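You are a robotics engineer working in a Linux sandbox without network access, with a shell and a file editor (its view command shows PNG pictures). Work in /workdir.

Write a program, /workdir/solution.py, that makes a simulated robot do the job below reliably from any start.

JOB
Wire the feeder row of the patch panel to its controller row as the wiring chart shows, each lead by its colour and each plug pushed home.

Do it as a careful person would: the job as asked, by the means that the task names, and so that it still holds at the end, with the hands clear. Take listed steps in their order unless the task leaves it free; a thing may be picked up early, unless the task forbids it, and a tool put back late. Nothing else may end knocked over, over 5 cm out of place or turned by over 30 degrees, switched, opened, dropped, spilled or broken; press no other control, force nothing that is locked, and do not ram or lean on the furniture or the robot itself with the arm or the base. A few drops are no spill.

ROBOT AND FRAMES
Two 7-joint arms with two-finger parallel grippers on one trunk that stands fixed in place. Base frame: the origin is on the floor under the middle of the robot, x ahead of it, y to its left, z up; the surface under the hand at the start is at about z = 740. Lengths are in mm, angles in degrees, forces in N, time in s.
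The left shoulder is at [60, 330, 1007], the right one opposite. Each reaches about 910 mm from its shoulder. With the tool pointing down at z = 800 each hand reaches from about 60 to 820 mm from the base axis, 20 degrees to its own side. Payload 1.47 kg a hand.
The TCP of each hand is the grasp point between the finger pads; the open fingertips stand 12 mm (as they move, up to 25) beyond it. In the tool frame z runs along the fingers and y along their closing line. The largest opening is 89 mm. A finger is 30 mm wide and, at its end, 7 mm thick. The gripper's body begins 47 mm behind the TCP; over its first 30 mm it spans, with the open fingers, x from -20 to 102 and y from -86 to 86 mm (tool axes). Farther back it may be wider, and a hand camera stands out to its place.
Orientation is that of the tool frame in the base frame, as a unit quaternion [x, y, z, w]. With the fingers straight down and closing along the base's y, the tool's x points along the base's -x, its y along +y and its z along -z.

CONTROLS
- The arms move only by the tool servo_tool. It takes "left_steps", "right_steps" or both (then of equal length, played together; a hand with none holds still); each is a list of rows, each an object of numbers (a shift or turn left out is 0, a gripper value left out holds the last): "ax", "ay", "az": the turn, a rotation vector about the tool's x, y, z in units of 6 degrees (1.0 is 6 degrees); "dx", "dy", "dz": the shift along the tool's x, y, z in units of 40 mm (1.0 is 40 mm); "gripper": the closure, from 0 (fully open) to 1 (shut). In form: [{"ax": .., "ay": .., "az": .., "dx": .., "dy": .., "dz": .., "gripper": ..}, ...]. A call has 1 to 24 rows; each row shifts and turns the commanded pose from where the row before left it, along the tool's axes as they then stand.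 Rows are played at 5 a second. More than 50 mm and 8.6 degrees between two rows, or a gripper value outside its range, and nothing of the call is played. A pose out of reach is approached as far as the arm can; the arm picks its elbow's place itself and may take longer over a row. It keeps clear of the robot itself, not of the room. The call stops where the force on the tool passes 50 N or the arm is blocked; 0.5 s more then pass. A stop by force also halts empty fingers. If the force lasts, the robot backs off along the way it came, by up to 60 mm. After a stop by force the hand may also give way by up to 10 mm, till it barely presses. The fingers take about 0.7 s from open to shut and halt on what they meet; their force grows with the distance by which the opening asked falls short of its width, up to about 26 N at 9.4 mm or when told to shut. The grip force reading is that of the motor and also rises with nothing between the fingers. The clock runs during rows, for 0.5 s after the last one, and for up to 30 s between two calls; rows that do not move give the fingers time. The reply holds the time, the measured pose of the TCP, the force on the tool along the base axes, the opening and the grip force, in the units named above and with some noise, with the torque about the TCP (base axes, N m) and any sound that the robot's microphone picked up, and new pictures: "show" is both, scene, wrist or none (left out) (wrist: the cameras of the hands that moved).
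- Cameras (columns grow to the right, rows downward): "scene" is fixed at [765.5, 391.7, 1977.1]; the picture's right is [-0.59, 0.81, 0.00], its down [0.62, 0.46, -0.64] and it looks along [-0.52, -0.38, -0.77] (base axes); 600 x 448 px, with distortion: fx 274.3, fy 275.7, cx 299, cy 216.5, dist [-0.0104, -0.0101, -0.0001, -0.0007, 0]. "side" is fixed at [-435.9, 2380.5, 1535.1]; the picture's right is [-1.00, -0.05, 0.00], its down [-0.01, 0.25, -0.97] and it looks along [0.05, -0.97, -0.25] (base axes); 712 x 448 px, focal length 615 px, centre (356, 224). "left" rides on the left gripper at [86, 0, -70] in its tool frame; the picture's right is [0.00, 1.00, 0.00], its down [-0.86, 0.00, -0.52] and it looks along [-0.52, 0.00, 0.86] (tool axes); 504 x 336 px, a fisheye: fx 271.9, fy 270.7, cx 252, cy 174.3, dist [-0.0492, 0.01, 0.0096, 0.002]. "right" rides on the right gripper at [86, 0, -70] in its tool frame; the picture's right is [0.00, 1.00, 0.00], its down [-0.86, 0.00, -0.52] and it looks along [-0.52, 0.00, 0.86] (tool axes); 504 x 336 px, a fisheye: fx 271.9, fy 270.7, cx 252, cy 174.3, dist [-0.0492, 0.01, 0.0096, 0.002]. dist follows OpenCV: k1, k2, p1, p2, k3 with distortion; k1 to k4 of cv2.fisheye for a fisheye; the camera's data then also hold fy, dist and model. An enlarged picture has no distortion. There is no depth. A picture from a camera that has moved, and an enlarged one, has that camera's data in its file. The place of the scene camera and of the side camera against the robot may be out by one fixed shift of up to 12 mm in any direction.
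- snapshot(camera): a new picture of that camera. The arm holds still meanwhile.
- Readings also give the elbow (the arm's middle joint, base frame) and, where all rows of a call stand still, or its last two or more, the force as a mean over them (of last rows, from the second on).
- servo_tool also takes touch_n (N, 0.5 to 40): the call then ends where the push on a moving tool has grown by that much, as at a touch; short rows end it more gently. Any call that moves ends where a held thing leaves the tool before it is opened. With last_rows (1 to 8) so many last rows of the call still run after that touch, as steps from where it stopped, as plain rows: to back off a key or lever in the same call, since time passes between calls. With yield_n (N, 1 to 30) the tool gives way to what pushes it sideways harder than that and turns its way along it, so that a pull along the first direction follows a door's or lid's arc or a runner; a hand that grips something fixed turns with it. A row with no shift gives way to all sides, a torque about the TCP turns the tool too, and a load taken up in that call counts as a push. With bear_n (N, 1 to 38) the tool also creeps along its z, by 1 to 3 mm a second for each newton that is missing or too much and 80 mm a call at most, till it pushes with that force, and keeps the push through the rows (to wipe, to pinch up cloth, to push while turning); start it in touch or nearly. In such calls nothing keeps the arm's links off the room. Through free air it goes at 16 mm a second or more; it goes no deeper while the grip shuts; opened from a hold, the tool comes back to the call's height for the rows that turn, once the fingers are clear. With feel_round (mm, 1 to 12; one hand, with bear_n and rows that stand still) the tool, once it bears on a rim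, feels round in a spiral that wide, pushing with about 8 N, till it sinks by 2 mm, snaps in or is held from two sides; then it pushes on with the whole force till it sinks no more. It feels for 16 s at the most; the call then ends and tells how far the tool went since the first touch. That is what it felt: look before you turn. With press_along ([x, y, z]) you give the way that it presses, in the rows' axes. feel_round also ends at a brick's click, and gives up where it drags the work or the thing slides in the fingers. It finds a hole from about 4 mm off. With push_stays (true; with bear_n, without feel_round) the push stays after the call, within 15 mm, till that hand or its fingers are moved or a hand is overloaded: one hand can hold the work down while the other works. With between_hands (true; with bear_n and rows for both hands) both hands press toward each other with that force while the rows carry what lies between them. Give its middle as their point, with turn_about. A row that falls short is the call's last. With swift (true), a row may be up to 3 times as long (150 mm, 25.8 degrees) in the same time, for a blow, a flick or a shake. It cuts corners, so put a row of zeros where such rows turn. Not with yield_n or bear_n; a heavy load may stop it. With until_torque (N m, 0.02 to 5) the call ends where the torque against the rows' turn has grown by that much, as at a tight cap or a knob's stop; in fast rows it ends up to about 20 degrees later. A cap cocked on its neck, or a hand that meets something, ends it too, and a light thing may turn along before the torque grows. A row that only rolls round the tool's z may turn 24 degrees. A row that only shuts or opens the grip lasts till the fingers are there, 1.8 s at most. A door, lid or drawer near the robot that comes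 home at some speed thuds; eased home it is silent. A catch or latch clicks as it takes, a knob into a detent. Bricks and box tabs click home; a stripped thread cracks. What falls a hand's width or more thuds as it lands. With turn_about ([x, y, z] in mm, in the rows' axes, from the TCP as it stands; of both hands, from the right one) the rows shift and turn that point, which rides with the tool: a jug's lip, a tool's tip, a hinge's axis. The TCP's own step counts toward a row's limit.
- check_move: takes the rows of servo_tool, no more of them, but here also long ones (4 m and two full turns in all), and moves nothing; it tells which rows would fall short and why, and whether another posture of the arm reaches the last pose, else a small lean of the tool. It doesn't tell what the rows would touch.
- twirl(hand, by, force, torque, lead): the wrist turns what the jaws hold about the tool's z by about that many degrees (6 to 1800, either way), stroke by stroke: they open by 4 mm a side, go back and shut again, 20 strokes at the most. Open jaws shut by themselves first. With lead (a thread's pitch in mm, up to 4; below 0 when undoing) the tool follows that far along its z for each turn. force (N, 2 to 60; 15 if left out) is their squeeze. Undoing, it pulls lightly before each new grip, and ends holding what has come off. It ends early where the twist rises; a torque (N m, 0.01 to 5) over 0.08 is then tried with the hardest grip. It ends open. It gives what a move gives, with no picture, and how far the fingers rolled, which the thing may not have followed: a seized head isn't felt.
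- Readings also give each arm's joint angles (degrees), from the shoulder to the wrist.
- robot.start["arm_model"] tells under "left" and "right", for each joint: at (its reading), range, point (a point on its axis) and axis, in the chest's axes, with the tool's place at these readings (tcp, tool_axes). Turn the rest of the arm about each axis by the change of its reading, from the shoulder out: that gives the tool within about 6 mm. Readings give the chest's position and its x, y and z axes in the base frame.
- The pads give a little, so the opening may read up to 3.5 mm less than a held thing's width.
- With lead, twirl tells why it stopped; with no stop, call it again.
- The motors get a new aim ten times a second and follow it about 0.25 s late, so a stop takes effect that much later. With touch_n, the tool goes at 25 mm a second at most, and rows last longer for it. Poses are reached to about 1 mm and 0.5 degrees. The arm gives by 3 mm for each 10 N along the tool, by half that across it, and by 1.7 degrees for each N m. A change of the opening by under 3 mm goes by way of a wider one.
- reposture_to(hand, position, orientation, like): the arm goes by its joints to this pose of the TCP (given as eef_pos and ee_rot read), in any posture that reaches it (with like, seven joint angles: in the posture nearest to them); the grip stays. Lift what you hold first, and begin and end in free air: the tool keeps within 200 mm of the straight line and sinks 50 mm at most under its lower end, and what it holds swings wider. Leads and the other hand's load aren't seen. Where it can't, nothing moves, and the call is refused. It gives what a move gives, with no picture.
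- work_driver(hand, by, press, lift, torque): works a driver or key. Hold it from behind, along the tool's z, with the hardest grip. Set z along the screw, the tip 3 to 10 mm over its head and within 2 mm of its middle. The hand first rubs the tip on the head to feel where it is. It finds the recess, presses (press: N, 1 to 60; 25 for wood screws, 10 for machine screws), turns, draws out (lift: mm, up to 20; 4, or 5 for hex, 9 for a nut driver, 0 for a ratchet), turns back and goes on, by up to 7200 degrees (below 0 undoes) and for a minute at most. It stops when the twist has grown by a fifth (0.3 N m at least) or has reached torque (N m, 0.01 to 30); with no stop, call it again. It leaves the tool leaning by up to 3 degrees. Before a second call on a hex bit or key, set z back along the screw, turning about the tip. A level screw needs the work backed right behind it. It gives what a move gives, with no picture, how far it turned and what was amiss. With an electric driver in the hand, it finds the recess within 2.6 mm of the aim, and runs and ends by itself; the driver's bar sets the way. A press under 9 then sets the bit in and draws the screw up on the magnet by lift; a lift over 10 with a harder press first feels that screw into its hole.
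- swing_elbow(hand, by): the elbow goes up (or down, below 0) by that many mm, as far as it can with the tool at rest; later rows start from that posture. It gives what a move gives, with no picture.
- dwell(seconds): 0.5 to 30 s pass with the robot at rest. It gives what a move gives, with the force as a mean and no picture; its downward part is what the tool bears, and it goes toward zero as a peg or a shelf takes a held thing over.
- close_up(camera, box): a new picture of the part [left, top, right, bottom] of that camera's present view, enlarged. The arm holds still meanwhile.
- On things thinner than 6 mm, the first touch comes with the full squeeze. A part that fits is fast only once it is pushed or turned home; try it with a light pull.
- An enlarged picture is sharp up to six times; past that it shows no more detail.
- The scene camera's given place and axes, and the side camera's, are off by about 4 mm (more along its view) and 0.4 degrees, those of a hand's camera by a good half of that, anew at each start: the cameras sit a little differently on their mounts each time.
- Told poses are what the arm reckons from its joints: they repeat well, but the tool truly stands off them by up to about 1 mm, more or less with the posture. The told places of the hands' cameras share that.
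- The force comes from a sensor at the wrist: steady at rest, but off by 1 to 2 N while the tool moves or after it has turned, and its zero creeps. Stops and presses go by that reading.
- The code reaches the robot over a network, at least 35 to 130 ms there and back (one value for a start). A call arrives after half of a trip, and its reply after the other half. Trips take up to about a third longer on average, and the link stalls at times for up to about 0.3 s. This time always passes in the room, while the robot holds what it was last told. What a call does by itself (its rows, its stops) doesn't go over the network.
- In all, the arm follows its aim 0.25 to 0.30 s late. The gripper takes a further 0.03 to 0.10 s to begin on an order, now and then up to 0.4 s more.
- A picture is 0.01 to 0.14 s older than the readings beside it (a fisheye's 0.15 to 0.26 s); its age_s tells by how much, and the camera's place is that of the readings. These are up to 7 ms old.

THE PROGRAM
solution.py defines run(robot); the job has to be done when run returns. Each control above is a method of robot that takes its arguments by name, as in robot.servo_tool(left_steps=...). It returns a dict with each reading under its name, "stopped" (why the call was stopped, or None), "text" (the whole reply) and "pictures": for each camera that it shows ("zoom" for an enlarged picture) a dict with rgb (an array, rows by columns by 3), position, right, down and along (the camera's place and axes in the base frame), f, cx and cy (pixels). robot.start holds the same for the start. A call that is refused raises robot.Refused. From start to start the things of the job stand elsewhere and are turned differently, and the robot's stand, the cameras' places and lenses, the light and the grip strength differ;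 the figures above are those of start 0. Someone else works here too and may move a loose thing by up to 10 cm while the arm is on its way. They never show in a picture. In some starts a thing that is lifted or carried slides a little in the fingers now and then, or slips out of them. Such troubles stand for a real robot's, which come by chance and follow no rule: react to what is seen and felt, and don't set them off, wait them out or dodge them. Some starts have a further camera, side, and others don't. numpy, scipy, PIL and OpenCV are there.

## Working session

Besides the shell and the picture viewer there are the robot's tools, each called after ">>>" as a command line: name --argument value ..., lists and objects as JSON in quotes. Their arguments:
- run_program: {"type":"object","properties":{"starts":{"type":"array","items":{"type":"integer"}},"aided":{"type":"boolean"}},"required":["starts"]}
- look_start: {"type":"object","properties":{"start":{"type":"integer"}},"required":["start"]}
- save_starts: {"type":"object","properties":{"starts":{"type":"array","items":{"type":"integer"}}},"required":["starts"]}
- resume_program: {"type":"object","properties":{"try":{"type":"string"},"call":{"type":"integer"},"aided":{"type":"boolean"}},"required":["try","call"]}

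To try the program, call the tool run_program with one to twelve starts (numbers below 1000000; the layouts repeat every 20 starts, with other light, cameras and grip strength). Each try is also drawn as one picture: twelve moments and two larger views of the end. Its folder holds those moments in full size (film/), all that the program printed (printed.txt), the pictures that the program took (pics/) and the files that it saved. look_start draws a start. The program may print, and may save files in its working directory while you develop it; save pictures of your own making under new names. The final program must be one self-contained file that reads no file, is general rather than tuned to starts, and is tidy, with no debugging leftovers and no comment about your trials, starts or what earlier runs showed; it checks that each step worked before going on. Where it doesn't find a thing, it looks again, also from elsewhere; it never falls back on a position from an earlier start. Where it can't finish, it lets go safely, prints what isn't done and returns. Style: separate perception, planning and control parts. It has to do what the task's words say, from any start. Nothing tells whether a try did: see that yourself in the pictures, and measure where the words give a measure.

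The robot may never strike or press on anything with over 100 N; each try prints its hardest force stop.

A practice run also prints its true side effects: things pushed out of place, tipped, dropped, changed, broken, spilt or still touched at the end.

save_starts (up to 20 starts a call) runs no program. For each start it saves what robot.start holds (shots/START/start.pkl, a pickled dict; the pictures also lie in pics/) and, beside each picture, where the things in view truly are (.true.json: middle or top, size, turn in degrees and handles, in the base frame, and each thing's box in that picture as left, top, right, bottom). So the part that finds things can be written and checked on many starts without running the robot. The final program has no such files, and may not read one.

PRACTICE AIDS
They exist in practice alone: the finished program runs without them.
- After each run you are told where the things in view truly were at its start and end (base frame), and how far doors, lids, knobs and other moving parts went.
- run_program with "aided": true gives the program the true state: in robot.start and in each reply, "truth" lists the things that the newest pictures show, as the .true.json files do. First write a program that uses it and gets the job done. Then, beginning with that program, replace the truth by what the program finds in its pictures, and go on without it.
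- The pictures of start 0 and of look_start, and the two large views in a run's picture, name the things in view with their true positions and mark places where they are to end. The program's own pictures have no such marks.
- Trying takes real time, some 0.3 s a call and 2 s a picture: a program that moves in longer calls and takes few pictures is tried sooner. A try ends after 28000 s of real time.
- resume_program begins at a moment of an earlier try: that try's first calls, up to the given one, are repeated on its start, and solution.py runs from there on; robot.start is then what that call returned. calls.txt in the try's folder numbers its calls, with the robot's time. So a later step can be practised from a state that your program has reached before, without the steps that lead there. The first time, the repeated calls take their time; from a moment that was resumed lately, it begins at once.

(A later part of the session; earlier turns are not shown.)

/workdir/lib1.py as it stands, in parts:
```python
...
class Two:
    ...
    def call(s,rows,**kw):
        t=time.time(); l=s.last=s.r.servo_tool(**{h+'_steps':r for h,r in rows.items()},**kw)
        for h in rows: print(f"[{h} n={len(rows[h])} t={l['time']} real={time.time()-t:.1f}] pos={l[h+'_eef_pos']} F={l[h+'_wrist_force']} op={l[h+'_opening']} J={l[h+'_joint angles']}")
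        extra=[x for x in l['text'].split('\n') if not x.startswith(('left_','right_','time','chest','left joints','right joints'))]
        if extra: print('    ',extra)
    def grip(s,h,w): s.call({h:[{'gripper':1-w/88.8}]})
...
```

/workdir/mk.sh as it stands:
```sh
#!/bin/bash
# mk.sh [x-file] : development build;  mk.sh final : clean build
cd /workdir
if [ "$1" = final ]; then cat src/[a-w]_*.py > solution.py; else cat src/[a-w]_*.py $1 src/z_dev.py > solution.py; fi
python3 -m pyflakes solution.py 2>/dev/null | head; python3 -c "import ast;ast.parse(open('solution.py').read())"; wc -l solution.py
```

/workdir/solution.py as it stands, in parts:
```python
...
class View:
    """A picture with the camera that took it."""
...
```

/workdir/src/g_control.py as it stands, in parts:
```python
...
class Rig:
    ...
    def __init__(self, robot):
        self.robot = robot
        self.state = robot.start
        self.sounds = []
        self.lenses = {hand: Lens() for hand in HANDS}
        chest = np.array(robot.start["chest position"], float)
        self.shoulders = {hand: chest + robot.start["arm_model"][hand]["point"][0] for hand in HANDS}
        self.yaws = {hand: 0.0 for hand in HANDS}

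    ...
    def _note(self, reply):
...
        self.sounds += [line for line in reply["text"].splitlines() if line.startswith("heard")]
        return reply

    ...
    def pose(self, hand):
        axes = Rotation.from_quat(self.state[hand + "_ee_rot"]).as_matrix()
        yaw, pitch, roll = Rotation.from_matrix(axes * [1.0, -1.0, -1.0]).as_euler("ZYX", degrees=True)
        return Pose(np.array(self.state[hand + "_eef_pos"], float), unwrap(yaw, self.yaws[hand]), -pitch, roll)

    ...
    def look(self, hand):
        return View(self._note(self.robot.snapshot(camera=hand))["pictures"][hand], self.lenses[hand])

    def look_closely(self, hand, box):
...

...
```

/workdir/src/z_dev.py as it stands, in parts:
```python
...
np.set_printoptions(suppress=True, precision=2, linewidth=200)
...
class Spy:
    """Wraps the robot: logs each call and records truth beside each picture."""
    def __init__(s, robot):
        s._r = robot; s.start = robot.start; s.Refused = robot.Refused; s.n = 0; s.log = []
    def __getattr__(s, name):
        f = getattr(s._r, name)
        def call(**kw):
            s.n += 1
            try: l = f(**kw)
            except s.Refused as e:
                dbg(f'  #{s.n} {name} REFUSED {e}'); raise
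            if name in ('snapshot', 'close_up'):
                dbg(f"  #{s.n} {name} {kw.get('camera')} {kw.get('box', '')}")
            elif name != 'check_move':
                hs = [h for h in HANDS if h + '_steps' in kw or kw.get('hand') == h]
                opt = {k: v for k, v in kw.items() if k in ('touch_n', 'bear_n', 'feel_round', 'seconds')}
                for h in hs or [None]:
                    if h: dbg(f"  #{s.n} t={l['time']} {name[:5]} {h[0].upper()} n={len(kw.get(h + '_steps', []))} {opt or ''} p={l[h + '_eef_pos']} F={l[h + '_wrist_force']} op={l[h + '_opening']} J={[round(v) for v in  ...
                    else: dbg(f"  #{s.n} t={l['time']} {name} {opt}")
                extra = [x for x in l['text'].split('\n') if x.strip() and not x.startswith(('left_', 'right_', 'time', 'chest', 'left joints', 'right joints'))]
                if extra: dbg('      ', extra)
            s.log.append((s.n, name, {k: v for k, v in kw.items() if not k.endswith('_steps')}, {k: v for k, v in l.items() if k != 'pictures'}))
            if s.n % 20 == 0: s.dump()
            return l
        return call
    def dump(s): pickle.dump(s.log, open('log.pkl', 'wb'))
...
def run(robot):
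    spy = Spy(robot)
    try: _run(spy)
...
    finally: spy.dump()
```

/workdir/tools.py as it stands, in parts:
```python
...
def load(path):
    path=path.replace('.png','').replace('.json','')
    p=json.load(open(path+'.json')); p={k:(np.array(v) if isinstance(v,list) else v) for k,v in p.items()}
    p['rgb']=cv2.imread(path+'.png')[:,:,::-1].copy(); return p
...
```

>>> run_program --starts '[0,1,2,3,4,5,6,7,8,9]' --aided true

```text
start 0: the program crashed; ended at 10 s after 5 calls; force stops 0; side effects: none; picture: runs/010_start0/film.png
truly, at the start (base frame, mm): red lead middle [511.0, -37.0, 743.0]; red plug middle [489.0, -123.0, 747.0], turned 153.0 degrees; red plug middle [454.0, -104.0, 747.0], turned 153.0 degrees; blue lead middle [397.0, 375.0, 743.0]; blue plug middle [333.0, 346.0, 747.0], turned 100.0 degrees; blue plug middle [326.0, 385.0, 747.0], turned 100.0 degrees; yellow lead middle [607.0, -57.0, 743.0]; yellow plug middle [577.0, -134.0, 747.0], turned 145.0 degrees; yellow plug middle [544.0, -111.0, 747.0], turned 145.0 degrees; green lead middle [439.0, 330.0, 743.0]; green plug middle [433.0, 418.0, 747.0], turned -9.0 degrees; green plug middle [473.0, 412.0, 747.0], turned -9.0 degrees; white lead middle [532.0, 254.0, 744.0]; white plug middle [524.0, 167.0, 747.0], turned 163.0 degrees; white plug middle [486.0, 178.0, 747.0], turned 162.0 degrees; orange lead middle [363.0, -167.0, 743.0]
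truly, at the end (base frame, mm): red lead middle [511.0, -37.0, 743.0]; red plug middle [489.0, -123.0, 747.0], turned 153.0 degrees; red plug middle [454.0, -104.0, 747.0], turned 153.0 degrees; blue lead middle [397.0, 375.0, 743.0]; blue plug middle [333.0, 346.0, 747.0], turned 100.0 degrees; blue plug middle [326.0, 385.0, 747.0], turned 100.0 degrees; yellow lead middle [607.0, -57.0, 743.0]; yellow plug middle [577.0, -134.0, 747.0], turned 145.0 degrees; yellow plug middle [544.0, -111.0, 747.0], turned 145.0 degrees; green lead middle [439.0, 330.0, 743.0]; green plug middle [433.0, 418.0, 747.0], turned -9.0 degrees; green plug middle [473.0, 412.0, 747.0], turned -9.0 degrees; white lead middle [532.0, 254.0, 744.0]; white plug middle [524.0, 167.0, 747.0], turned 163.0 degrees; white plug middle [486.0, 178.0, 747.0], turned 162.0 degrees; orange lead middle [363.0, -167.0, 743.0]
  #1 t=4.0 repos L n=0  p=[379.8, 340.5, 1050.2] F=[-2.8, 0.4, 0.4] op=88.8 J=[-2, -31, 0, 132, 0, 79, -2]
  #2 t=7.6 repos R n=0  p=[379.8, -339.8, 1050.1] F=[-0.5, -0.7, -0.5] op=88.8 J=[0, -31, -1, 132, 0, 80, -1]
  #3 t=10.0 servo L n=9  p=[528.2, 229.6, 1046.3] F=[-3.0, 0.7, 0.3] op=88.8 J=[2, -8, 10, 115, 0, 63, 12]
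  #3 t=10.0 servo R n=9  p=[527.6, -169.9, 1047.1] F=[-0.7, -1.2, -0.6] op=88.8 J=[6, -5, 14, 112, -2, 63, 21]
       ["left joints allow a turn about the tool's z of: [190.0, -160.0]", "right joints allow a turn about the tool's z of: [150.0, -190.0]"]
  #4 snapshot left 
  #5 snapshot right 
Traceback (most recent call last):
  File "solution.py", line 485, in run
    try: _run(spy)
         ~~~~^^^^^
  File "solution.py", line 433, in run
    rig.go({'right': park['right'], 'left': Pose.placing(CAMERA_IN_TOOL, (520, 80, 1130), 0, 0)}, settle=True)
    ~~~~~~^^^^^^^^^^^^^^^^^^^^^^^^^^^^^^^^^^^^^^^^^^^^^^^^^^^^^^^^^^^^^^^^^^^^^^^^^^^^^^^^^^^^^^^^^^^^^^^^^^^^
  File "solution.py", line 406, in go
    stopped = self.move(paths, **options)
  File "solution.py", line 381, in move
    tracks = {hand: [self.pose(hand)] for hand in paths}
                     ~~~~~~~~~^^^^^^
  File "solution.py", line 344, in pose
    axes = Rotation.from_quat(self.state[hand + "_ee_rot"]).as_matrix()
                              ~~~~~~~~~~^^^^^^^^^^^^^^^^^^
KeyError: 'right_ee_rot'

start 1: the program crashed; ended at 10 s after 5 calls; force stops 0; side effects: none; picture: runs/010_start1/film.png
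truly, at the start (base frame, mm): red lead middle [632.0, -220.0, 745.0]; red plug middle [634.0, -308.0, 747.0], turned 170.0 degrees; red plug middle [594.0, -300.0, 747.0], turned 168.0 degrees; blue lead middle [482.0, 177.0, 743.0]; blue plug middle [394.0, 170.0, 747.0], turned 82.0 degrees; blue plug middle [400.0, 210.0, 747.0], turned 82.0 degrees; yellow lead middle [681.0, -246.0, 743.0]; yellow plug middle [738.0, -314.0, 747.0], turned -153.0 degrees; yellow plug middle [702.0, -332.0, 747.0], turned -155.0 degrees; green lead middle [680.0, 139.0, 743.0]; green plug middle [622.0, 205.0, 747.0], turned 28.0 degrees; green plug middle [657.0, 224.0, 747.0], turned 29.0 degrees; white lead middle [583.0, -17.0, 743.0]; white plug middle [635.0, -87.0, 747.0], turned -154.0 degrees; white plug middle [599.0, -105.0, 747.0], turned -154.0 degrees; orange lead middle [581.0, -327.0, 743.0]
truly, at the end (base frame, mm): red lead middle [632.0, -220.0, 745.0]; red plug middle [634.0, -308.0, 747.0], turned 170.0 degrees; red plug middle [594.0, -300.0, 747.0], turned 168.0 degrees; blue lead middle [482.0, 177.0, 743.0]; blue plug middle [394.0, 170.0, 747.0], turned 82.0 degrees; blue plug middle [400.0, 210.0, 747.0], turned 82.0 degrees; yellow lead middle [681.0, -246.0, 743.0]; yellow plug middle [738.0, -314.0, 747.0], turned -153.0 degrees; yellow plug middle [702.0, -332.0, 747.0], turned -155.0 degrees; green lead middle [680.0, 139.0, 743.0]; green plug middle [622.0, 205.0, 747.0], turned 28.0 degrees; green plug middle [657.0, 224.0, 747.0], turned 29.0 degrees; white lead middle [583.0, -17.0, 743.0]; white plug middle [635.0, -87.0, 747.0], turned -154.0 degrees; white plug middle [599.0, -105.0, 747.0], turned -154.0 degrees; orange lead middle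 [581.0, -327.0, 743.0]
  #1 t=3.5 repos L n=0  p=[380.0, 340.8, 1049.7] F=[-0.5, 0.1, -0.6] op=88.9 J=[-2, -31, 0, 132, 0, 79, -2]
  #2 t=7.0 repos R n=0  p=[380.0, -340.3, 1049.9] F=[-0.2, -0.5, 0.4] op=88.9 J=[-2, -31, 0, 132, 0, 79, -2]
  #3 t=9.5 servo L n=9  p=[527.8, 230.7, 1045.0] F=[-0.7, 0.2, -0.4] op=88.9 J=[2, -8, 11, 115, -1, 63, 13]
  #3 t=9.5 servo R n=9  p=[526.4, -168.9, 1045.1] F=[0.0, -0.4, 0.1] op=88.9 J=[5, -5, 15, 112, -3, 64, 21]
       ["left joints allow a turn about the tool's z of: [190.0, -160.0]", "right joints allow a turn about the tool's z of: [150.0, -190.0]"]
  #4 snapshot left 
  #5 snapshot right 
Traceback (most recent call last):
  File "solution.py", line 485, in run
    try: _run(spy)
         ~~~~^^^^^
  File "solution.py", line 433, in run
    rig.go({'right': park['right'], 'left': Pose.placing(CAMERA_IN_TOOL, (520, 80, 1130), 0, 0)}, settle=True)
    ~~~~~~^^^^^^^^^^^^^^^^^^^^^^^^^^^^^^^^^^^^^^^^^^^^^^^^^^^^^^^^^^^^^^^^^^^^^^^^^^^^^^^^^^^^^^^^^^^^^^^^^^^^
  File "solution.py", line 406, in go
    stopped = self.move(paths, **options)
  File "solution.py", line 381, in move
    tracks = {hand: [self.pose(hand)] for hand in paths}
                     ~~~~~~~~~^^^^^^
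  File "solution.py", line 344, in pose
    axes = Rotation.from_quat(self.state[hand + "_ee_rot"]).as_matrix()
                              ~~~~~~~~~~^^^^^^^^^^^^^^^^^^
KeyError: 'right_ee_rot'

start 2: the program crashed; ended at 10 s after 5 calls; force stops 0; side effects: none; picture: runs/010_start2/film.png
truly, at the start (base frame, mm): red lead middle [550.0, -317.0, 743.0]; red plug middle [569.0, -404.0, 747.0], turned 180.0 degrees; red plug middle [529.0, -403.0, 747.0], turned 180.0 degrees; blue lead middle [486.0, 221.0, 745.0]; blue plug middle [421.0, 209.0, 747.0], turned 117.0 degrees; blue plug middle [403.0, 244.0, 747.0], turned 117.0 degrees; yellow lead middle [607.0, -228.0, 743.0]; yellow plug middle [658.0, -300.0, 747.0], turned -159.0 degrees; yellow plug middle [620.0, -315.0, 747.0], turned -159.0 degrees; green lead middle [514.0, 155.0, 743.0]; green plug middle [511.0, 243.0, 747.0], turned -11.0 degrees; green plug middle [550.0, 235.0, 747.0], turned -11.0 degrees; white lead middle [557.0, -50.0, 743.0]; white plug middle [620.0, -111.0, 747.0], turned -147.0 degrees; white plug middle [586.0, -133.0, 747.0], turned -147.0 degrees; orange lead middle [484.0, -366.0, 743.0]
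truly, at the end (base frame, mm): red lead middle [550.0, -317.0, 743.0]; red plug middle [569.0, -404.0, 747.0], turned 180.0 degrees; red plug middle [529.0, -403.0, 747.0], turned 180.0 degrees; blue lead middle [486.0, 221.0, 745.0]; blue plug middle [421.0, 209.0, 747.0], turned 117.0 degrees; blue plug middle [403.0, 244.0, 747.0], turned 117.0 degrees; yellow lead middle [607.0, -228.0, 743.0]; yellow plug middle [658.0, -300.0, 747.0], turned -159.0 degrees; yellow plug middle [620.0, -315.0, 747.0], turned -159.0 degrees; green lead middle [514.0, 155.0, 743.0]; green plug middle [511.0, 243.0, 747.0], turned -11.0 degrees; green plug middle [550.0, 235.0, 747.0], turned -11.0 degrees; white lead middle [557.0, -50.0, 743.0]; white plug middle [620.0, -111.0, 747.0], turned -147.0 degrees; white plug middle [586.0, -133.0, 747.0], turned -147.0 degrees; orange lead middle [484.0, -366.0, 743.0]
  #1 t=3.5 repos L n=0  p=[380.3, 340.2, 1049.5] F=[-1.4, -0.6, 0.1] op=88.8 J=[-2, -31, 0, 132, 0, 79, -2]
  #2 t=7.3 repos R n=0  p=[380.2, -339.8, 1050.2] F=[-1.6, 0.5, 0.3] op=88.8 J=[-1, -31, 0, 132, 0, 79, -2]
  #3 t=9.7 servo L n=9  p=[527.8, 230.5, 1045.8] F=[-1.4, -0.5, -0.1] op=88.8 J=[2, -8, 10, 115, -1, 63, 13]
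  #3 t=9.7 servo R n=9  p=[527.0, -169.2, 1046.0] F=[-2.2, 0.7, 0.4] op=88.8 J=[5, -5, 15, 112, -2, 64, 21]
       ["left joints allow a turn about the tool's z of: [190.0, -160.0]", "right joints allow a turn about the tool's z of: [150.0, -190.0]"]
  #4 snapshot left 
  #5 snapshot right 
Traceback (most recent call last):
  File "solution.py", line 485, in run
    try: _run(spy)
         ~~~~^^^^^
  File "solution.py", line 433, in run
    rig.go({'right': park['right'], 'left': Pose.placing(CAMERA_IN_TOOL, (520, 80, 1130), 0, 0)}, settle=True)
    ~~~~~~^^^^^^^^^^^^^^^^^^^^^^^^^^^^^^^^^^^^^^^^^^^^^^^^^^^^^^^^^^^^^^^^^^^^^^^^^^^^^^^^^^^^^^^^^^^^^^^^^^^^
  File "solution.py", line 406, in go
    stopped = self.move(paths, **options)
  File "solution.py", line 381, in move
    tracks = {hand: [self.pose(hand)] for hand in paths}
                     ~~~~~~~~~^^^^^^
  File "solution.py", line 344, in pose
    axes = Rotation.from_quat(self.state[hand + "_ee_rot"]).as_matrix()
                              ~~~~~~~~~~^^^^^^^^^^^^^^^^^^
KeyError: 'right_ee_rot'

start 3: the program crashed; ended at 10 s after 5 calls; force stops 0; side effects: none; picture: runs/010_start3/film.png
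truly, at the start (base frame, mm): red lead middle [480.0, -67.0, 743.0]; red plug middle [521.0, -144.0, 747.0], turned -163.0 degrees; red plug middle [482.0, -156.0, 747.0], turned -163.0 degrees; blue lead middle [470.0, 356.0, 743.0]; blue plug middle [382.0, 356.0, 747.0], turned 77.0 degrees; blue plug middle [391.0, 395.0, 747.0], turned 77.0 degrees; yellow lead middle [451.0, -202.0, 743.0]; yellow plug middle [519.0, -258.0, 747.0], turned -143.0 degrees; yellow plug middle [487.0, -283.0, 747.0], turned -144.0 degrees; green lead middle [540.0, 132.0, 743.0]; green plug middle [518.0, 218.0, 747.0], turned 1.0 degrees; green plug middle [558.0, 218.0, 747.0], turned 1.0 degrees; white lead middle [489.0, 105.0, 743.0]; white plug middle [536.0, 30.0, 747.0], turned -161.0 degrees; white plug middle [498.0, 17.0, 747.0], turned -161.0 degrees; orange lead middle [396.0, -210.0, 745.0]
truly, at the end (base frame, mm): red lead middle [480.0, -67.0, 743.0]; red plug middle [521.0, -144.0, 747.0], turned -163.0 degrees; red plug middle [482.0, -156.0, 747.0], turned -163.0 degrees; blue lead middle [470.0, 356.0, 743.0]; blue plug middle [382.0, 356.0, 747.0], turned 77.0 degrees; blue plug middle [391.0, 395.0, 747.0], turned 77.0 degrees; yellow lead middle [451.0, -202.0, 743.0]; yellow plug middle [519.0, -258.0, 747.0], turned -143.0 degrees; yellow plug middle [487.0, -283.0, 747.0], turned -144.0 degrees; green lead middle [540.0, 132.0, 743.0]; green plug middle [518.0, 218.0, 747.0], turned 1.0 degrees; green plug middle [558.0, 218.0, 747.0], turned 1.0 degrees; white lead middle [489.0, 105.0, 743.0]; white plug middle [536.0, 30.0, 747.0], turned -161.0 degrees; white plug middle [498.0, 17.0, 747.0], turned -161.0 degrees; orange lead middle [396.0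, -210.0, 745.0]
  #1 t=3.8 repos L n=0  p=[379.9, 340.5, 1049.8] F=[0.3, 0.4, 0.7] op=88.8 J=[-2, -31, 0, 132, 0, 79, -2]
  #2 t=7.3 repos R n=0  p=[379.5, -340.2, 1050.5] F=[2.0, -1.5, 1.8] op=88.8 J=[-1, -31, 0, 132, 0, 79, -1]
  #3 t=9.7 servo L n=9  p=[527.7, 229.2, 1045.5] F=[0.2, 0.1, 0.8] op=88.8 J=[2, -8, 10, 115, -1, 63, 13]
  #3 t=9.7 servo R n=9  p=[527.1, -168.7, 1045.9] F=[1.7, -2.0, 1.8] op=88.8 J=[5, -5, 15, 112, -2, 63, 21]
       ["left joints allow a turn about the tool's z of: [190.0, -160.0]", "right joints allow a turn about the tool's z of: [150.0, -190.0]"]
  #4 snapshot left 
  #5 snapshot right 
Traceback (most recent call last):
  File "solution.py", line 485, in run
    try: _run(spy)
         ~~~~^^^^^
  File "solution.py", line 433, in run
    rig.go({'right': park['right'], 'left': Pose.placing(CAMERA_IN_TOOL, (520, 80, 1130), 0, 0)}, settle=True)
    ~~~~~~^^^^^^^^^^^^^^^^^^^^^^^^^^^^^^^^^^^^^^^^^^^^^^^^^^^^^^^^^^^^^^^^^^^^^^^^^^^^^^^^^^^^^^^^^^^^^^^^^^^^
  File "solution.py", line 406, in go
    stopped = self.move(paths, **options)
  File "solution.py", line 381, in move
    tracks = {hand: [self.pose(hand)] for hand in paths}
                     ~~~~~~~~~^^^^^^
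  File "solution.py", line 344, in pose
    axes = Rotation.from_quat(self.state[hand + "_ee_rot"]).as_matrix()
                              ~~~~~~~~~~^^^^^^^^^^^^^^^^^^
KeyError: 'right_ee_rot'

start 4: the program crashed; ended at 10 s after 5 calls; force stops 0; side effects: none; picture: runs/010_start4/film.png
truly, at the start (base frame, mm): red lead middle [591.0, -137.0, 743.0]; red plug middle [574.0, -223.0, 747.0], turned 156.0 degrees; red plug middle [537.0, -207.0, 747.0], turned 156.0 degrees; blue lead middle [472.0, 221.0, 743.0]; blue plug middle [387.0, 244.0, 747.0], turned 58.0 degrees; blue plug middle [408.0, 278.0, 747.0], turned 58.0 degrees; yellow lead middle [722.0, -44.0, 743.0]; yellow plug middle [702.0, -130.0, 747.0], turned 153.0 degrees; yellow plug middle [666.0, -111.0, 747.0], turned 153.0 degrees; green lead middle [603.0, 183.0, 743.0]; green plug middle [543.0, 249.0, 747.0], turned 32.0 degrees; green plug middle [576.0, 266.0, 747.0], turned 30.0 degrees; white lead middle [636.0, 174.0, 744.0]; white plug middle [639.0, 77.0, 747.0], turned 172.0 degrees; white plug middle [572.0, 113.0, 747.0], turned 153.0 degrees; orange lead middle [541.0, -311.0, 743.0]
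truly, at the end (base frame, mm): red lead middle [591.0, -137.0, 743.0]; red plug middle [574.0, -223.0, 747.0], turned 156.0 degrees; red plug middle [537.0, -207.0, 747.0], turned 156.0 degrees; blue lead middle [472.0, 221.0, 743.0]; blue plug middle [387.0, 244.0, 747.0], turned 58.0 degrees; blue plug middle [408.0, 278.0, 747.0], turned 58.0 degrees; yellow lead middle [722.0, -44.0, 743.0]; yellow plug middle [702.0, -130.0, 747.0], turned 153.0 degrees; yellow plug middle [666.0, -111.0, 747.0], turned 153.0 degrees; green lead middle [603.0, 183.0, 743.0]; green plug middle [543.0, 249.0, 747.0], turned 32.0 degrees; green plug middle [576.0, 266.0, 747.0], turned 30.0 degrees; white lead middle [636.0, 174.0, 744.0]; white plug middle [639.0, 77.0, 747.0], turned 172.0 degrees; white plug middle [572.0, 113.0, 747.0], turned 153.0 degrees; orange lead middle [541.0, -311.0, 743.0]
  #1 t=3.5 repos L n=0  p=[380.1, 340.5, 1050.1] F=[-1.0, 4.1, -4.7] op=88.7 J=[-1, -31, -1, 132, 0, 79, -2]
  #2 t=7.1 repos R n=0  p=[380.2, -340.4, 1050.1] F=[-0.2, 0.2, 1.2] op=88.7 J=[-2, -31, 0, 132, 0, 79, -2]
  #3 t=9.6 servo L n=9  p=[527.8, 230.0, 1045.9] F=[-1.3, 3.9, -4.3] op=88.7 J=[3, -8, 10, 115, -1, 63, 13]
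  #3 t=9.6 servo R n=9  p=[527.1, -169.2, 1045.4] F=[-0.4, -0.1, 1.1] op=88.7 J=[5, -5, 15, 112, -2, 64, 20]
       ["left joints allow a turn about the tool's z of: [190.0, -160.0]", "right joints allow a turn about the tool's z of: [150.0, -190.0]"]
  #4 snapshot left 
  #5 snapshot right 
Traceback (most recent call last):
  File "solution.py", line 485, in run
    try: _run(spy)
         ~~~~^^^^^
  File "solution.py", line 433, in run
    rig.go({'right': park['right'], 'left': Pose.placing(CAMERA_IN_TOOL, (520, 80, 1130), 0, 0)}, settle=True)
    ~~~~~~^^^^^^^^^^^^^^^^^^^^^^^^^^^^^^^^^^^^^^^^^^^^^^^^^^^^^^^^^^^^^^^^^^^^^^^^^^^^^^^^^^^^^^^^^^^^^^^^^^^^
  File "solution.py", line 406, in go
    stopped = self.move(paths, **options)
  File "solution.py", line 381, in move
    tracks = {hand: [self.pose(hand)] for hand in paths}
                     ~~~~~~~~~^^^^^^
  File "solution.py", line 344, in pose
    axes = Rotation.from_quat(self.state[hand + "_ee_rot"]).as_matrix()
                              ~~~~~~~~~~^^^^^^^^^^^^^^^^^^
KeyError: 'right_ee_rot'

start 5: the program crashed; ended at 10 s after 5 calls; force stops 0; side effects: none; picture: runs/010_start5/film.png
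truly, at the start (base frame, mm): red lead middle [452.0, 6.0, 743.0]; red plug middle [468.0, -81.0, 747.0], turned 177.0 degrees; red plug middle [428.0, -79.0, 747.0], turned 177.0 degrees; blue lead middle [394.0, 336.0, 743.0]; blue plug middle [309.0, 361.0, 747.0], turned 61.0 degrees; blue plug middle [329.0, 395.0, 747.0], turned 61.0 degrees; yellow lead middle [486.0, -89.0, 743.0]; yellow plug middle [504.0, -165.0, 747.0], turned -163.0 degrees; yellow plug middle [466.0, -177.0, 747.0], turned -163.0 degrees; green lead middle [505.0, 220.0, 743.0]; green plug middle [453.0, 292.0, 747.0], turned 23.0 degrees; green plug middle [490.0, 307.0, 747.0], turned 23.0 degrees; white lead middle [430.0, 219.0, 743.0]; white plug middle [484.0, 154.0, 747.0], turned -146.0 degrees; white plug middle [450.0, 131.0, 747.0], turned -146.0 degrees; orange lead middle [427.0, -127.0, 751.0]
truly, at the end (base frame, mm): red lead middle [452.0, 6.0, 743.0]; red plug middle [468.0, -81.0, 747.0], turned 177.0 degrees; red plug middle [428.0, -79.0, 747.0], turned 177.0 degrees; blue lead middle [394.0, 336.0, 743.0]; blue plug middle [309.0, 361.0, 747.0], turned 61.0 degrees; blue plug middle [329.0, 395.0, 747.0], turned 61.0 degrees; yellow lead middle [486.0, -89.0, 743.0]; yellow plug middle [504.0, -165.0, 747.0], turned -163.0 degrees; yellow plug middle [466.0, -177.0, 747.0], turned -163.0 degrees; green lead middle [505.0, 220.0, 743.0]; green plug middle [453.0, 292.0, 747.0], turned 23.0 degrees; green plug middle [490.0, 307.0, 747.0], turned 23.0 degrees; white lead middle [430.0, 219.0, 743.0]; white plug middle [484.0, 154.0, 747.0], turned -146.0 degrees; white plug middle [450.0, 131.0, 747.0], turned -146.0 degrees; orange lead middle [427.0,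 -127.0, 751.0]
  #1 t=3.4 repos L n=0  p=[380.5, 340.3, 1049.9] F=[0.4, -0.4, 0.5] op=88.8 J=[-2, -31, 0, 132, 0, 79, -2]
  #2 t=7.1 repos R n=0  p=[380.2, -340.5, 1049.8] F=[0.5, -0.7, 0.7] op=88.8 J=[-1, -31, -1, 132, 0, 79, -1]
  #3 t=9.5 servo L n=9  p=[527.8, 229.6, 1045.7] F=[0.5, -0.4, 0.1] op=88.8 J=[2, -8, 10, 115, -1, 63, 13]
  #3 t=9.5 servo R n=9  p=[526.3, -168.7, 1046.8] F=[0.6, -0.9, 0.2] op=88.8 J=[5, -5, 15, 112, -2, 63, 21]
       ["left joints allow a turn about the tool's z of: [190.0, -160.0]", "right joints allow a turn about the tool's z of: [150.0, -190.0]"]
  #4 snapshot left 
  #5 snapshot right 
Traceback (most recent call last):
  File "solution.py", line 485, in run
    try: _run(spy)
         ~~~~^^^^^
  File "solution.py", line 433, in run
    rig.go({'right': park['right'], 'left': Pose.placing(CAMERA_IN_TOOL, (520, 80, 1130), 0, 0)}, settle=True)
    ~~~~~~^^^^^^^^^^^^^^^^^^^^^^^^^^^^^^^^^^^^^^^^^^^^^^^^^^^^^^^^^^^^^^^^^^^^^^^^^^^^^^^^^^^^^^^^^^^^^^^^^^^^
  File "solution.py", line 406, in go
    stopped = self.move(paths, **options)
  File "solution.py", line 381, in move
    tracks = {hand: [self.pose(hand)] for hand in paths}
                     ~~~~~~~~~^^^^^^
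  File "solution.py", line 344, in pose
    axes = Rotation.from_quat(self.state[hand + "_ee_rot"]).as_matrix()
                              ~~~~~~~~~~^^^^^^^^^^^^^^^^^^
KeyError: 'right_ee_rot'

start 6: the program crashed; ended at 10 s after 5 calls; force stops 0; side effects: none; picture: runs/010_start6/film.png
truly, at the start (base frame, mm): red lead middle [554.0, -131.0, 743.0]; red plug middle [591.0, -211.0, 747.0], turned -168.0 degrees; red plug middle [552.0, -219.0, 747.0], turned -168.0 degrees; blue lead middle [464.0, 263.0, 743.0]; blue plug middle [380.0, 236.0, 747.0], turned 95.0 degrees; blue plug middle [377.0, 276.0, 747.0], turned 95.0 degrees; yellow lead middle [696.0, -164.0, 743.0]; yellow plug middle [685.0, -254.0, 747.0], turned 147.0 degrees; yellow plug middle [651.0, -232.0, 747.0], turned 147.0 degrees; green lead middle [597.0, 138.0, 744.0]; green plug middle [546.0, 211.0, 747.0], turned 24.0 degrees; green plug middle [585.0, 224.0, 747.0], turned 22.0 degrees; white lead middle [605.0, 62.0, 744.0]; white plug middle [575.0, -19.0, 747.0], turned 150.0 degrees; white plug middle [553.0, -6.0, 747.0], turned 153.0 degrees; orange lead middle [444.0, -330.0, 743.0]
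truly, at the end (base frame, mm): red lead middle [554.0, -131.0, 743.0]; red plug middle [591.0, -211.0, 747.0], turned -168.0 degrees; red plug middle [552.0, -219.0, 747.0], turned -168.0 degrees; blue lead middle [464.0, 263.0, 743.0]; blue plug middle [380.0, 236.0, 747.0], turned 95.0 degrees; blue plug middle [377.0, 276.0, 747.0], turned 95.0 degrees; yellow lead middle [696.0, -164.0, 743.0]; yellow plug middle [685.0, -254.0, 747.0], turned 147.0 degrees; yellow plug middle [651.0, -232.0, 747.0], turned 147.0 degrees; green lead middle [597.0, 138.0, 744.0]; green plug middle [546.0, 211.0, 747.0], turned 24.0 degrees; green plug middle [585.0, 224.0, 747.0], turned 22.0 degrees; white lead middle [605.0, 62.0, 744.0]; white plug middle [575.0, -19.0, 747.0], turned 150.0 degrees; white plug middle [553.0, -6.0, 747.0], turned 153.0 degrees; orange lead middle [444.0, -330.0, 743.0]
  #1 t=3.7 repos L n=0  p=[380.5, 339.7, 1049.5] F=[-0.3, -0.1, -0.5] op=88.9 J=[-2, -31, 0, 132, 0, 79, -2]
  #2 t=7.2 repos R n=0  p=[380.0, -339.6, 1049.6] F=[-0.4, 0.0, 0.2] op=88.9 J=[-2, -31, 0, 132, 0, 79, -2]
  #3 t=9.5 servo L n=9  p=[527.0, 229.9, 1047.5] F=[-0.3, 0.1, -0.4] op=88.9 J=[2, -8, 10, 116, -1, 63, 13]
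  #3 t=9.5 servo R n=9  p=[527.8, -170.7, 1047.6] F=[-0.6, 0.1, 0.2] op=88.9 J=[4, -5, 15, 111, -2, 64, 20]
       ["left joints allow a turn about the tool's z of: [190.0, -160.0]", "right joints allow a turn about the tool's z of: [150.0, -190.0]"]
  #4 snapshot left 
  #5 snapshot right 
Traceback (most recent call last):
  File "solution.py", line 485, in run
    try: _run(spy)
         ~~~~^^^^^
  File "solution.py", line 433, in run
    rig.go({'right': park['right'], 'left': Pose.placing(CAMERA_IN_TOOL, (520, 80, 1130), 0, 0)}, settle=True)
    ~~~~~~^^^^^^^^^^^^^^^^^^^^^^^^^^^^^^^^^^^^^^^^^^^^^^^^^^^^^^^^^^^^^^^^^^^^^^^^^^^^^^^^^^^^^^^^^^^^^^^^^^^^
  File "solution.py", line 406, in go
    stopped = self.move(paths, **options)
  File "solution.py", line 381, in move
    tracks = {hand: [self.pose(hand)] for hand in paths}
                     ~~~~~~~~~^^^^^^
  File "solution.py", line 344, in pose
    axes = Rotation.from_quat(self.state[hand + "_ee_rot"]).as_matrix()
                              ~~~~~~~~~~^^^^^^^^^^^^^^^^^^
KeyError: 'right_ee_rot'

start 7: the program crashed; ended at 10 s after 5 calls; force stops 0; side effects: none; picture: runs/010_start7/film.png
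truly, at the start (base frame, mm): red lead middle [606.0, -169.0, 743.0]; red plug middle [608.0, -259.0, 747.0], turned 149.0 degrees; red plug middle [574.0, -238.0, 747.0], turned 149.0 degrees; blue lead middle [470.0, 305.0, 743.0]; blue plug middle [390.0, 329.0, 747.0], turned 57.0 degrees; blue plug middle [403.0, 367.0, 747.0], turned 59.0 degrees; yellow lead middle [632.0, -50.0, 743.0]; yellow plug middle [665.0, -132.0, 747.0], turned -171.0 degrees; yellow plug middle [626.0, -138.0, 747.0], turned -171.0 degrees; green lead middle [588.0, 124.0, 743.0]; green plug middle [554.0, 205.0, 747.0], turned 10.0 degrees; green plug middle [594.0, 212.0, 747.0], turned 10.0 degrees; white lead middle [614.0, 119.0, 743.0]; white plug middle [610.0, 31.0, 747.0], turned 165.0 degrees; white plug middle [571.0, 42.0, 747.0], turned 165.0 degrees; orange lead middle [533.0, -171.0, 743.0]
truly, at the end (base frame, mm): red lead middle [606.0, -169.0, 743.0]; red plug middle [608.0, -259.0, 747.0], turned 149.0 degrees; red plug middle [574.0, -238.0, 747.0], turned 149.0 degrees; blue lead middle [470.0, 305.0, 743.0]; blue plug middle [390.0, 329.0, 747.0], turned 57.0 degrees; blue plug middle [403.0, 367.0, 747.0], turned 59.0 degrees; yellow lead middle [632.0, -50.0, 743.0]; yellow plug middle [665.0, -132.0, 747.0], turned -171.0 degrees; yellow plug middle [626.0, -138.0, 747.0], turned -171.0 degrees; green lead middle [588.0, 124.0, 743.0]; green plug middle [554.0, 205.0, 747.0], turned 10.0 degrees; green plug middle [594.0, 212.0, 747.0], turned 10.0 degrees; white lead middle [614.0, 119.0, 743.0]; white plug middle [610.0, 31.0, 747.0], turned 165.0 degrees; white plug middle [571.0, 42.0, 747.0], turned 165.0 degrees; orange lead middle [533.0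, -171.0, 743.0]
  #1 t=3.6 repos L n=0  p=[379.7, 339.9, 1050.3] F=[0.0, 1.4, -3.3] op=88.7 J=[-1, -31, 0, 132, 0, 79, -2]
  #2 t=7.1 repos R n=0  p=[380.3, -340.3, 1049.7] F=[-1.4, -1.2, -1.3] op=88.7 J=[-1, -31, -1, 132, 0, 79, -2]
  #3 t=9.5 servo L n=9  p=[527.8, 230.4, 1045.9] F=[-0.1, 1.8, -3.5] op=88.7 J=[2, -8, 10, 115, -1, 63, 13]
  #3 t=9.5 servo R n=9  p=[527.1, -169.7, 1045.6] F=[-1.7, -1.3, -0.9] op=88.7 J=[5, -5, 15, 112, -3, 63, 21]
       ["left joints allow a turn about the tool's z of: [190.0, -160.0]", "right joints allow a turn about the tool's z of: [150.0, -190.0]"]
  #4 snapshot left 
  #5 snapshot right 
Traceback (most recent call last):
  File "solution.py", line 485, in run
    try: _run(spy)
         ~~~~^^^^^
  File "solution.py", line 433, in run
    rig.go({'right': park['right'], 'left': Pose.placing(CAMERA_IN_TOOL, (520, 80, 1130), 0, 0)}, settle=True)
    ~~~~~~^^^^^^^^^^^^^^^^^^^^^^^^^^^^^^^^^^^^^^^^^^^^^^^^^^^^^^^^^^^^^^^^^^^^^^^^^^^^^^^^^^^^^^^^^^^^^^^^^^^^
  File "solution.py", line 406, in go
    stopped = self.move(paths, **options)
  File "solution.py", line 381, in move
    tracks = {hand: [self.pose(hand)] for hand in paths}
                     ~~~~~~~~~^^^^^^
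  File "solution.py", line 344, in pose
    axes = Rotation.from_quat(self.state[hand + "_ee_rot"]).as_matrix()
                              ~~~~~~~~~~^^^^^^^^^^^^^^^^^^
KeyError: 'right_ee_rot'

start 8: the program crashed; ended at 10 s after 5 calls; force stops 0; side effects: none; picture: runs/010_start8/film.png
truly, at the start (base frame, mm): red lead middle [413.0, -124.0, 745.0]; red plug middle [482.0, -178.0, 747.0], turned -141.0 degrees; red plug middle [451.0, -203.0, 747.0], turned -142.0 degrees; blue lead middle [479.0, 352.0, 743.0]; blue plug middle [395.0, 327.0, 747.0], turned 94.0 degrees; blue plug middle [392.0, 367.0, 747.0], turned 94.0 degrees; yellow lead middle [459.0, 22.0, 743.0]; yellow plug middle [470.0, -65.0, 747.0], turned 174.0 degrees; yellow plug middle [430.0, -61.0, 747.0], turned 174.0 degrees; green lead middle [488.0, 233.0, 753.0]; green plug middle [464.0, 294.0, 747.0], turned -4.0 degrees; green plug middle [503.0, 291.0, 747.0], turned -4.0 degrees; white lead middle [500.0, 261.0, 745.0]; white plug middle [536.0, 180.0, 747.0], turned -169.0 degrees; white plug middle [496.0, 172.0, 747.0], turned -170.0 degrees; orange lead middle [379.0, -176.0, 746.0]
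truly, at the end (base frame, mm): red lead middle [413.0, -124.0, 745.0]; red plug middle [482.0, -178.0, 747.0], turned -141.0 degrees; red plug middle [451.0, -203.0, 747.0], turned -142.0 degrees; blue lead middle [479.0, 352.0, 743.0]; blue plug middle [395.0, 327.0, 747.0], turned 94.0 degrees; blue plug middle [392.0, 367.0, 747.0], turned 94.0 degrees; yellow lead middle [459.0, 22.0, 743.0]; yellow plug middle [470.0, -65.0, 747.0], turned 174.0 degrees; yellow plug middle [430.0, -61.0, 747.0], turned 174.0 degrees; green lead middle [488.0, 233.0, 753.0]; green plug middle [464.0, 294.0, 747.0], turned -4.0 degrees; green plug middle [503.0, 291.0, 747.0], turned -4.0 degrees; white lead middle [500.0, 261.0, 745.0]; white plug middle [536.0, 180.0, 747.0], turned -169.0 degrees; white plug middle [496.0, 172.0, 747.0], turned -170.0 degrees; orange lead middle [379.0, -176.0, 746.0]
  #1 t=3.4 repos L n=0  p=[379.8, 340.1, 1049.4] F=[-1.3, 1.2, 0.2] op=88.7 J=[-1, -31, 0, 132, 0, 79, -2]
  #2 t=7.0 repos R n=0  p=[379.6, -340.2, 1050.2] F=[-0.5, 0.2, -0.3] op=88.7 J=[-2, -31, 1, 132, 0, 79, -2]
  #3 t=9.4 servo L n=9  p=[527.4, 229.3, 1045.7] F=[-1.4, 1.0, -0.2] op=88.7 J=[3, -8, 10, 115, -1, 63, 13]
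  #3 t=9.4 servo R n=9  p=[528.1, -170.1, 1045.9] F=[-0.5, 0.3, -0.4] op=88.7 J=[3, -5, 16, 112, -2, 64, 21]
       ["left joints allow a turn about the tool's z of: [190.0, -160.0]", "right joints allow a turn about the tool's z of: [150.0, -190.0]"]
  #4 snapshot left 
  #5 snapshot right 
Traceback (most recent call last):
  File "solution.py", line 485, in run
    try: _run(spy)
         ~~~~^^^^^
  File "solution.py", line 433, in run
    rig.go({'right': park['right'], 'left': Pose.placing(CAMERA_IN_TOOL, (520, 80, 1130), 0, 0)}, settle=True)
    ~~~~~~^^^^^^^^^^^^^^^^^^^^^^^^^^^^^^^^^^^^^^^^^^^^^^^^^^^^^^^^^^^^^^^^^^^^^^^^^^^^^^^^^^^^^^^^^^^^^^^^^^^^
  File "solution.py", line 406, in go
    stopped = self.move(paths, **options)
  File "solution.py", line 381, in move
    tracks = {hand: [self.pose(hand)] for hand in paths}
                     ~~~~~~~~~^^^^^^
  File "solution.py", line 344, in pose
    axes = Rotation.from_quat(self.state[hand + "_ee_rot"]).as_matrix()
                              ~~~~~~~~~~^^^^^^^^^^^^^^^^^^
KeyError: 'right_ee_rot'

start 9: the program crashed; ended at 10 s after 5 calls; force stops 0; side effects: none; picture: runs/010_start9/film.png
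truly, at the start (base frame, mm): red lead middle [495.0, -182.0, 743.0]; red plug middle [479.0, -269.0, 747.0], turned 160.0 degrees; red plug middle [443.0, -253.0, 747.0], turned 153.0 degrees; blue lead middle [332.0, 322.0, 743.0]; blue plug middle [254.0, 283.0, 747.0], turned 104.0 degrees; blue plug middle [244.0, 321.0, 747.0], turned 104.0 degrees; yellow lead middle [603.0, -64.0, 743.0]; yellow plug middle [599.0, -152.0, 747.0], turned 164.0 degrees; yellow plug middle [560.0, -140.0, 747.0], turned 164.0 degrees; green lead middle [453.0, 130.0, 746.0]; green plug middle [446.0, 186.0, 747.0], turned 32.0 degrees; green plug middle [480.0, 207.0, 747.0], turned 32.0 degrees; white lead middle [519.0, 171.0, 744.0]; white plug middle [491.0, 88.0, 747.0], turned 150.0 degrees; white plug middle [457.0, 108.0, 747.0], turned 150.0 degrees; orange lead middle [424.0, -183.0, 743.0]
truly, at the end (base frame, mm): red lead middle [495.0, -182.0, 743.0]; red plug middle [479.0, -269.0, 747.0], turned 160.0 degrees; red plug middle [443.0, -253.0, 747.0], turned 153.0 degrees; blue lead middle [332.0, 322.0, 743.0]; blue plug middle [254.0, 283.0, 747.0], turned 104.0 degrees; blue plug middle [244.0, 321.0, 747.0], turned 104.0 degrees; yellow lead middle [603.0, -64.0, 743.0]; yellow plug middle [599.0, -152.0, 747.0], turned 164.0 degrees; yellow plug middle [560.0, -140.0, 747.0], turned 164.0 degrees; green lead middle [453.0, 130.0, 746.0]; green plug middle [446.0, 186.0, 747.0], turned 32.0 degrees; green plug middle [480.0, 207.0, 747.0], turned 32.0 degrees; white lead middle [519.0, 171.0, 744.0]; white plug middle [491.0, 88.0, 747.0], turned 150.0 degrees; white plug middle [457.0, 108.0, 747.0], turned 150.0 degrees; orange lead middle [424.0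, -183.0, 743.0]
  #1 t=3.9 repos L n=0  p=[379.7, 340.1, 1049.7] F=[2.3, -1.2, 1.8] op=88.7 J=[-3, -31, 1, 132, 1, 79, -2]
  #2 t=7.5 repos R n=0  p=[379.8, -340.3, 1049.7] F=[-0.4, -0.3, 0.2] op=88.7 J=[-1, -31, 0, 132, 0, 79, -1]
  #3 t=9.9 servo L n=9  p=[528.4, 230.5, 1046.5] F=[2.1, -1.6, 1.9] op=88.7 J=[1, -8, 12, 115, 0, 63, 13]
  #3 t=9.9 servo R n=9  p=[526.4, -168.9, 1046.3] F=[-0.1, -0.5, 0.2] op=88.7 J=[5, -5, 15, 111, -2, 64, 21]
       ["left joints allow a turn about the tool's z of: [190.0, -160.0]", "right joints allow a turn about the tool's z of: [150.0, -190.0]"]
  #4 snapshot left 
  #5 snapshot right 
Traceback (most recent call last):
  File "solution.py", line 485, in run
    try: _run(spy)
         ~~~~^^^^^
  File "solution.py", line 433, in run
    rig.go({'right': park['right'], 'left': Pose.placing(CAMERA_IN_TOOL, (520, 80, 1130), 0, 0)}, settle=True)
    ~~~~~~^^^^^^^^^^^^^^^^^^^^^^^^^^^^^^^^^^^^^^^^^^^^^^^^^^^^^^^^^^^^^^^^^^^^^^^^^^^^^^^^^^^^^^^^^^^^^^^^^^^^
  File "solution.py", line 406, in go
    stopped = self.move(paths, **options)
  File "solution.py", line 381, in move
    tracks = {hand: [self.pose(hand)] for hand in paths}
                     ~~~~~~~~~^^^^^^
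  File "solution.py", line 344, in pose
    axes = Rotation.from_quat(self.state[hand + "_ee_rot"]).as_matrix()
                              ~~~~~~~~~~^^^^^^^^^^^^^^^^^^
KeyError: 'right_ee_rot'
```

```bash
cd /workdir; python3 - <<'P'
import re
f='src/g_control.py'; s=open(f).read()
s=s.replace("""        self.state = reply
""","""        self.state = {**self.state, **reply}
""")
s=s.replace("""        return View(self.robot.close_up(camera=hand, box=box)["pictures"]["zoom"], self.lenses[hand])""","""        return View(self._note(self.robot.close_up(camera=hand, box=box))["pictures"]["zoom"], self.lenses[hand])""")
open(f,'w').write(s)
f='src/z_dev.py'; s=open(f).read()
s=s.replace("class Spy:","""_print = print
_log = open('dev.txt', 'w', buffering=1)
def dbg(*a): _print(*a, file=_log)
def print(*a): dbg('>>', *a); _print(*a)
class Spy:""")
s=s.replace(" print(f"," dbg(f").replace(" print('      '"," dbg('      '").replace("'time', 'chest'","'time', 'chest', 'left joints', 'right joints'")
s=s.replace("    finally: spy.dump()","""    except Exception:
        import traceback; dbg(traceback.format_exc()); _print('CRASH', traceback.format_exc().splitlines()[-1])
    finally: spy.dump()""")
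open(f,'w').write(s)
f='src/x_data1.py'; s=open(f).read(); s=s.replace("print(","dbg("); open(f,'w').write(s)
P
cat > fake.py <<'E'
"""A crude stand-in robot that catches coding slips before a real try."""
import pickle,numpy as np,runpy,sys,os,json,cv2,glob
from scipy.spatial.transform import Rotation as R
class Refused(Exception): pass
class Robot:
    Refused=Refused
    def __init__(s):
        s.start=pickle.load(open('/workdir/shots/0/start.pkl','rb')); s.s={k:v for k,v in s.start.items() if k not in('pictures','arm_model')}
        s.p=json.load(open('/workdir/runs/009_start0/pics/070_left.json')); s.p['rgb']=cv2.imread('/workdir/runs/009_start0/pics/070_left.png')[:,:,::-1].copy()
    def servo_tool(s,**k):
        for h in('left','right'):
            p=np.array(s.s[h+'_eef_pos']);A=R.from_quat(s.s[h+'_ee_rot']).as_matrix()
            for r in k.get(h+'_steps',[]):
                d=np.array([r.get(x,0) for x in('dx','dy','dz')])*40;a=np.array([r.get(x,0) for x in('ax','ay','az')])*6
                assert np.linalg.norm(d)<=50 and np.linalg.norm(a)<=8.6,(d,a)
                p=p+A@d;A=A@R.from_rotvec(a,degrees=True).as_matrix()
            s.s[h+'_eef_pos']=list(p);s.s[h+'_ee_rot']=list(R.from_matrix(A).as_quat())
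        json.dumps(k); return dict(s.s)
    def reposture_to(s,hand,position,orientation,like): s.s[hand+'_eef_pos']=position;s.s[hand+'_ee_rot']=orientation;return dict(s.s)
    def dwell(s,seconds): return dict(s.s)
    def snapshot(s,camera): return dict(text='',stopped=None,pictures={camera:s.p})
    def close_up(s,camera,box): json.dumps(box); return dict(text='',stopped=None,pictures={'zoom':s.p})
os.makedirs('/tmp/fk',exist_ok=True);os.chdir('/tmp/fk')
runpy.run_path('/workdir/solution.py')['run'](Robot())
E
./mk.sh src/x_data1.py; python3 fake.py; tail -3 /tmp/fk/dev.txt | cut -c1-200
```

```text
492 solution.py
  #26 snapshot right 
  #27 t=0.0 servo R n=13  p=[np.float64(380.0), np.float64(-339.99999999999966), np.float64(1050.0)] F=[0.0, 0.0, 0.0] op=88.8 J=[46, -15, -8, 115, -2, 80, -141]
cal (array([324.87, 105.99, 780.44]), np.float64(-0.15218896193083903), {'left': array([ 0.  , -0.  , -0.  , -0.31,  0.16,  0.09]), 'right': array([ 0.  , -0.  , -0.  , -0.31,  0.16,  0.09])}) 2.03963
```

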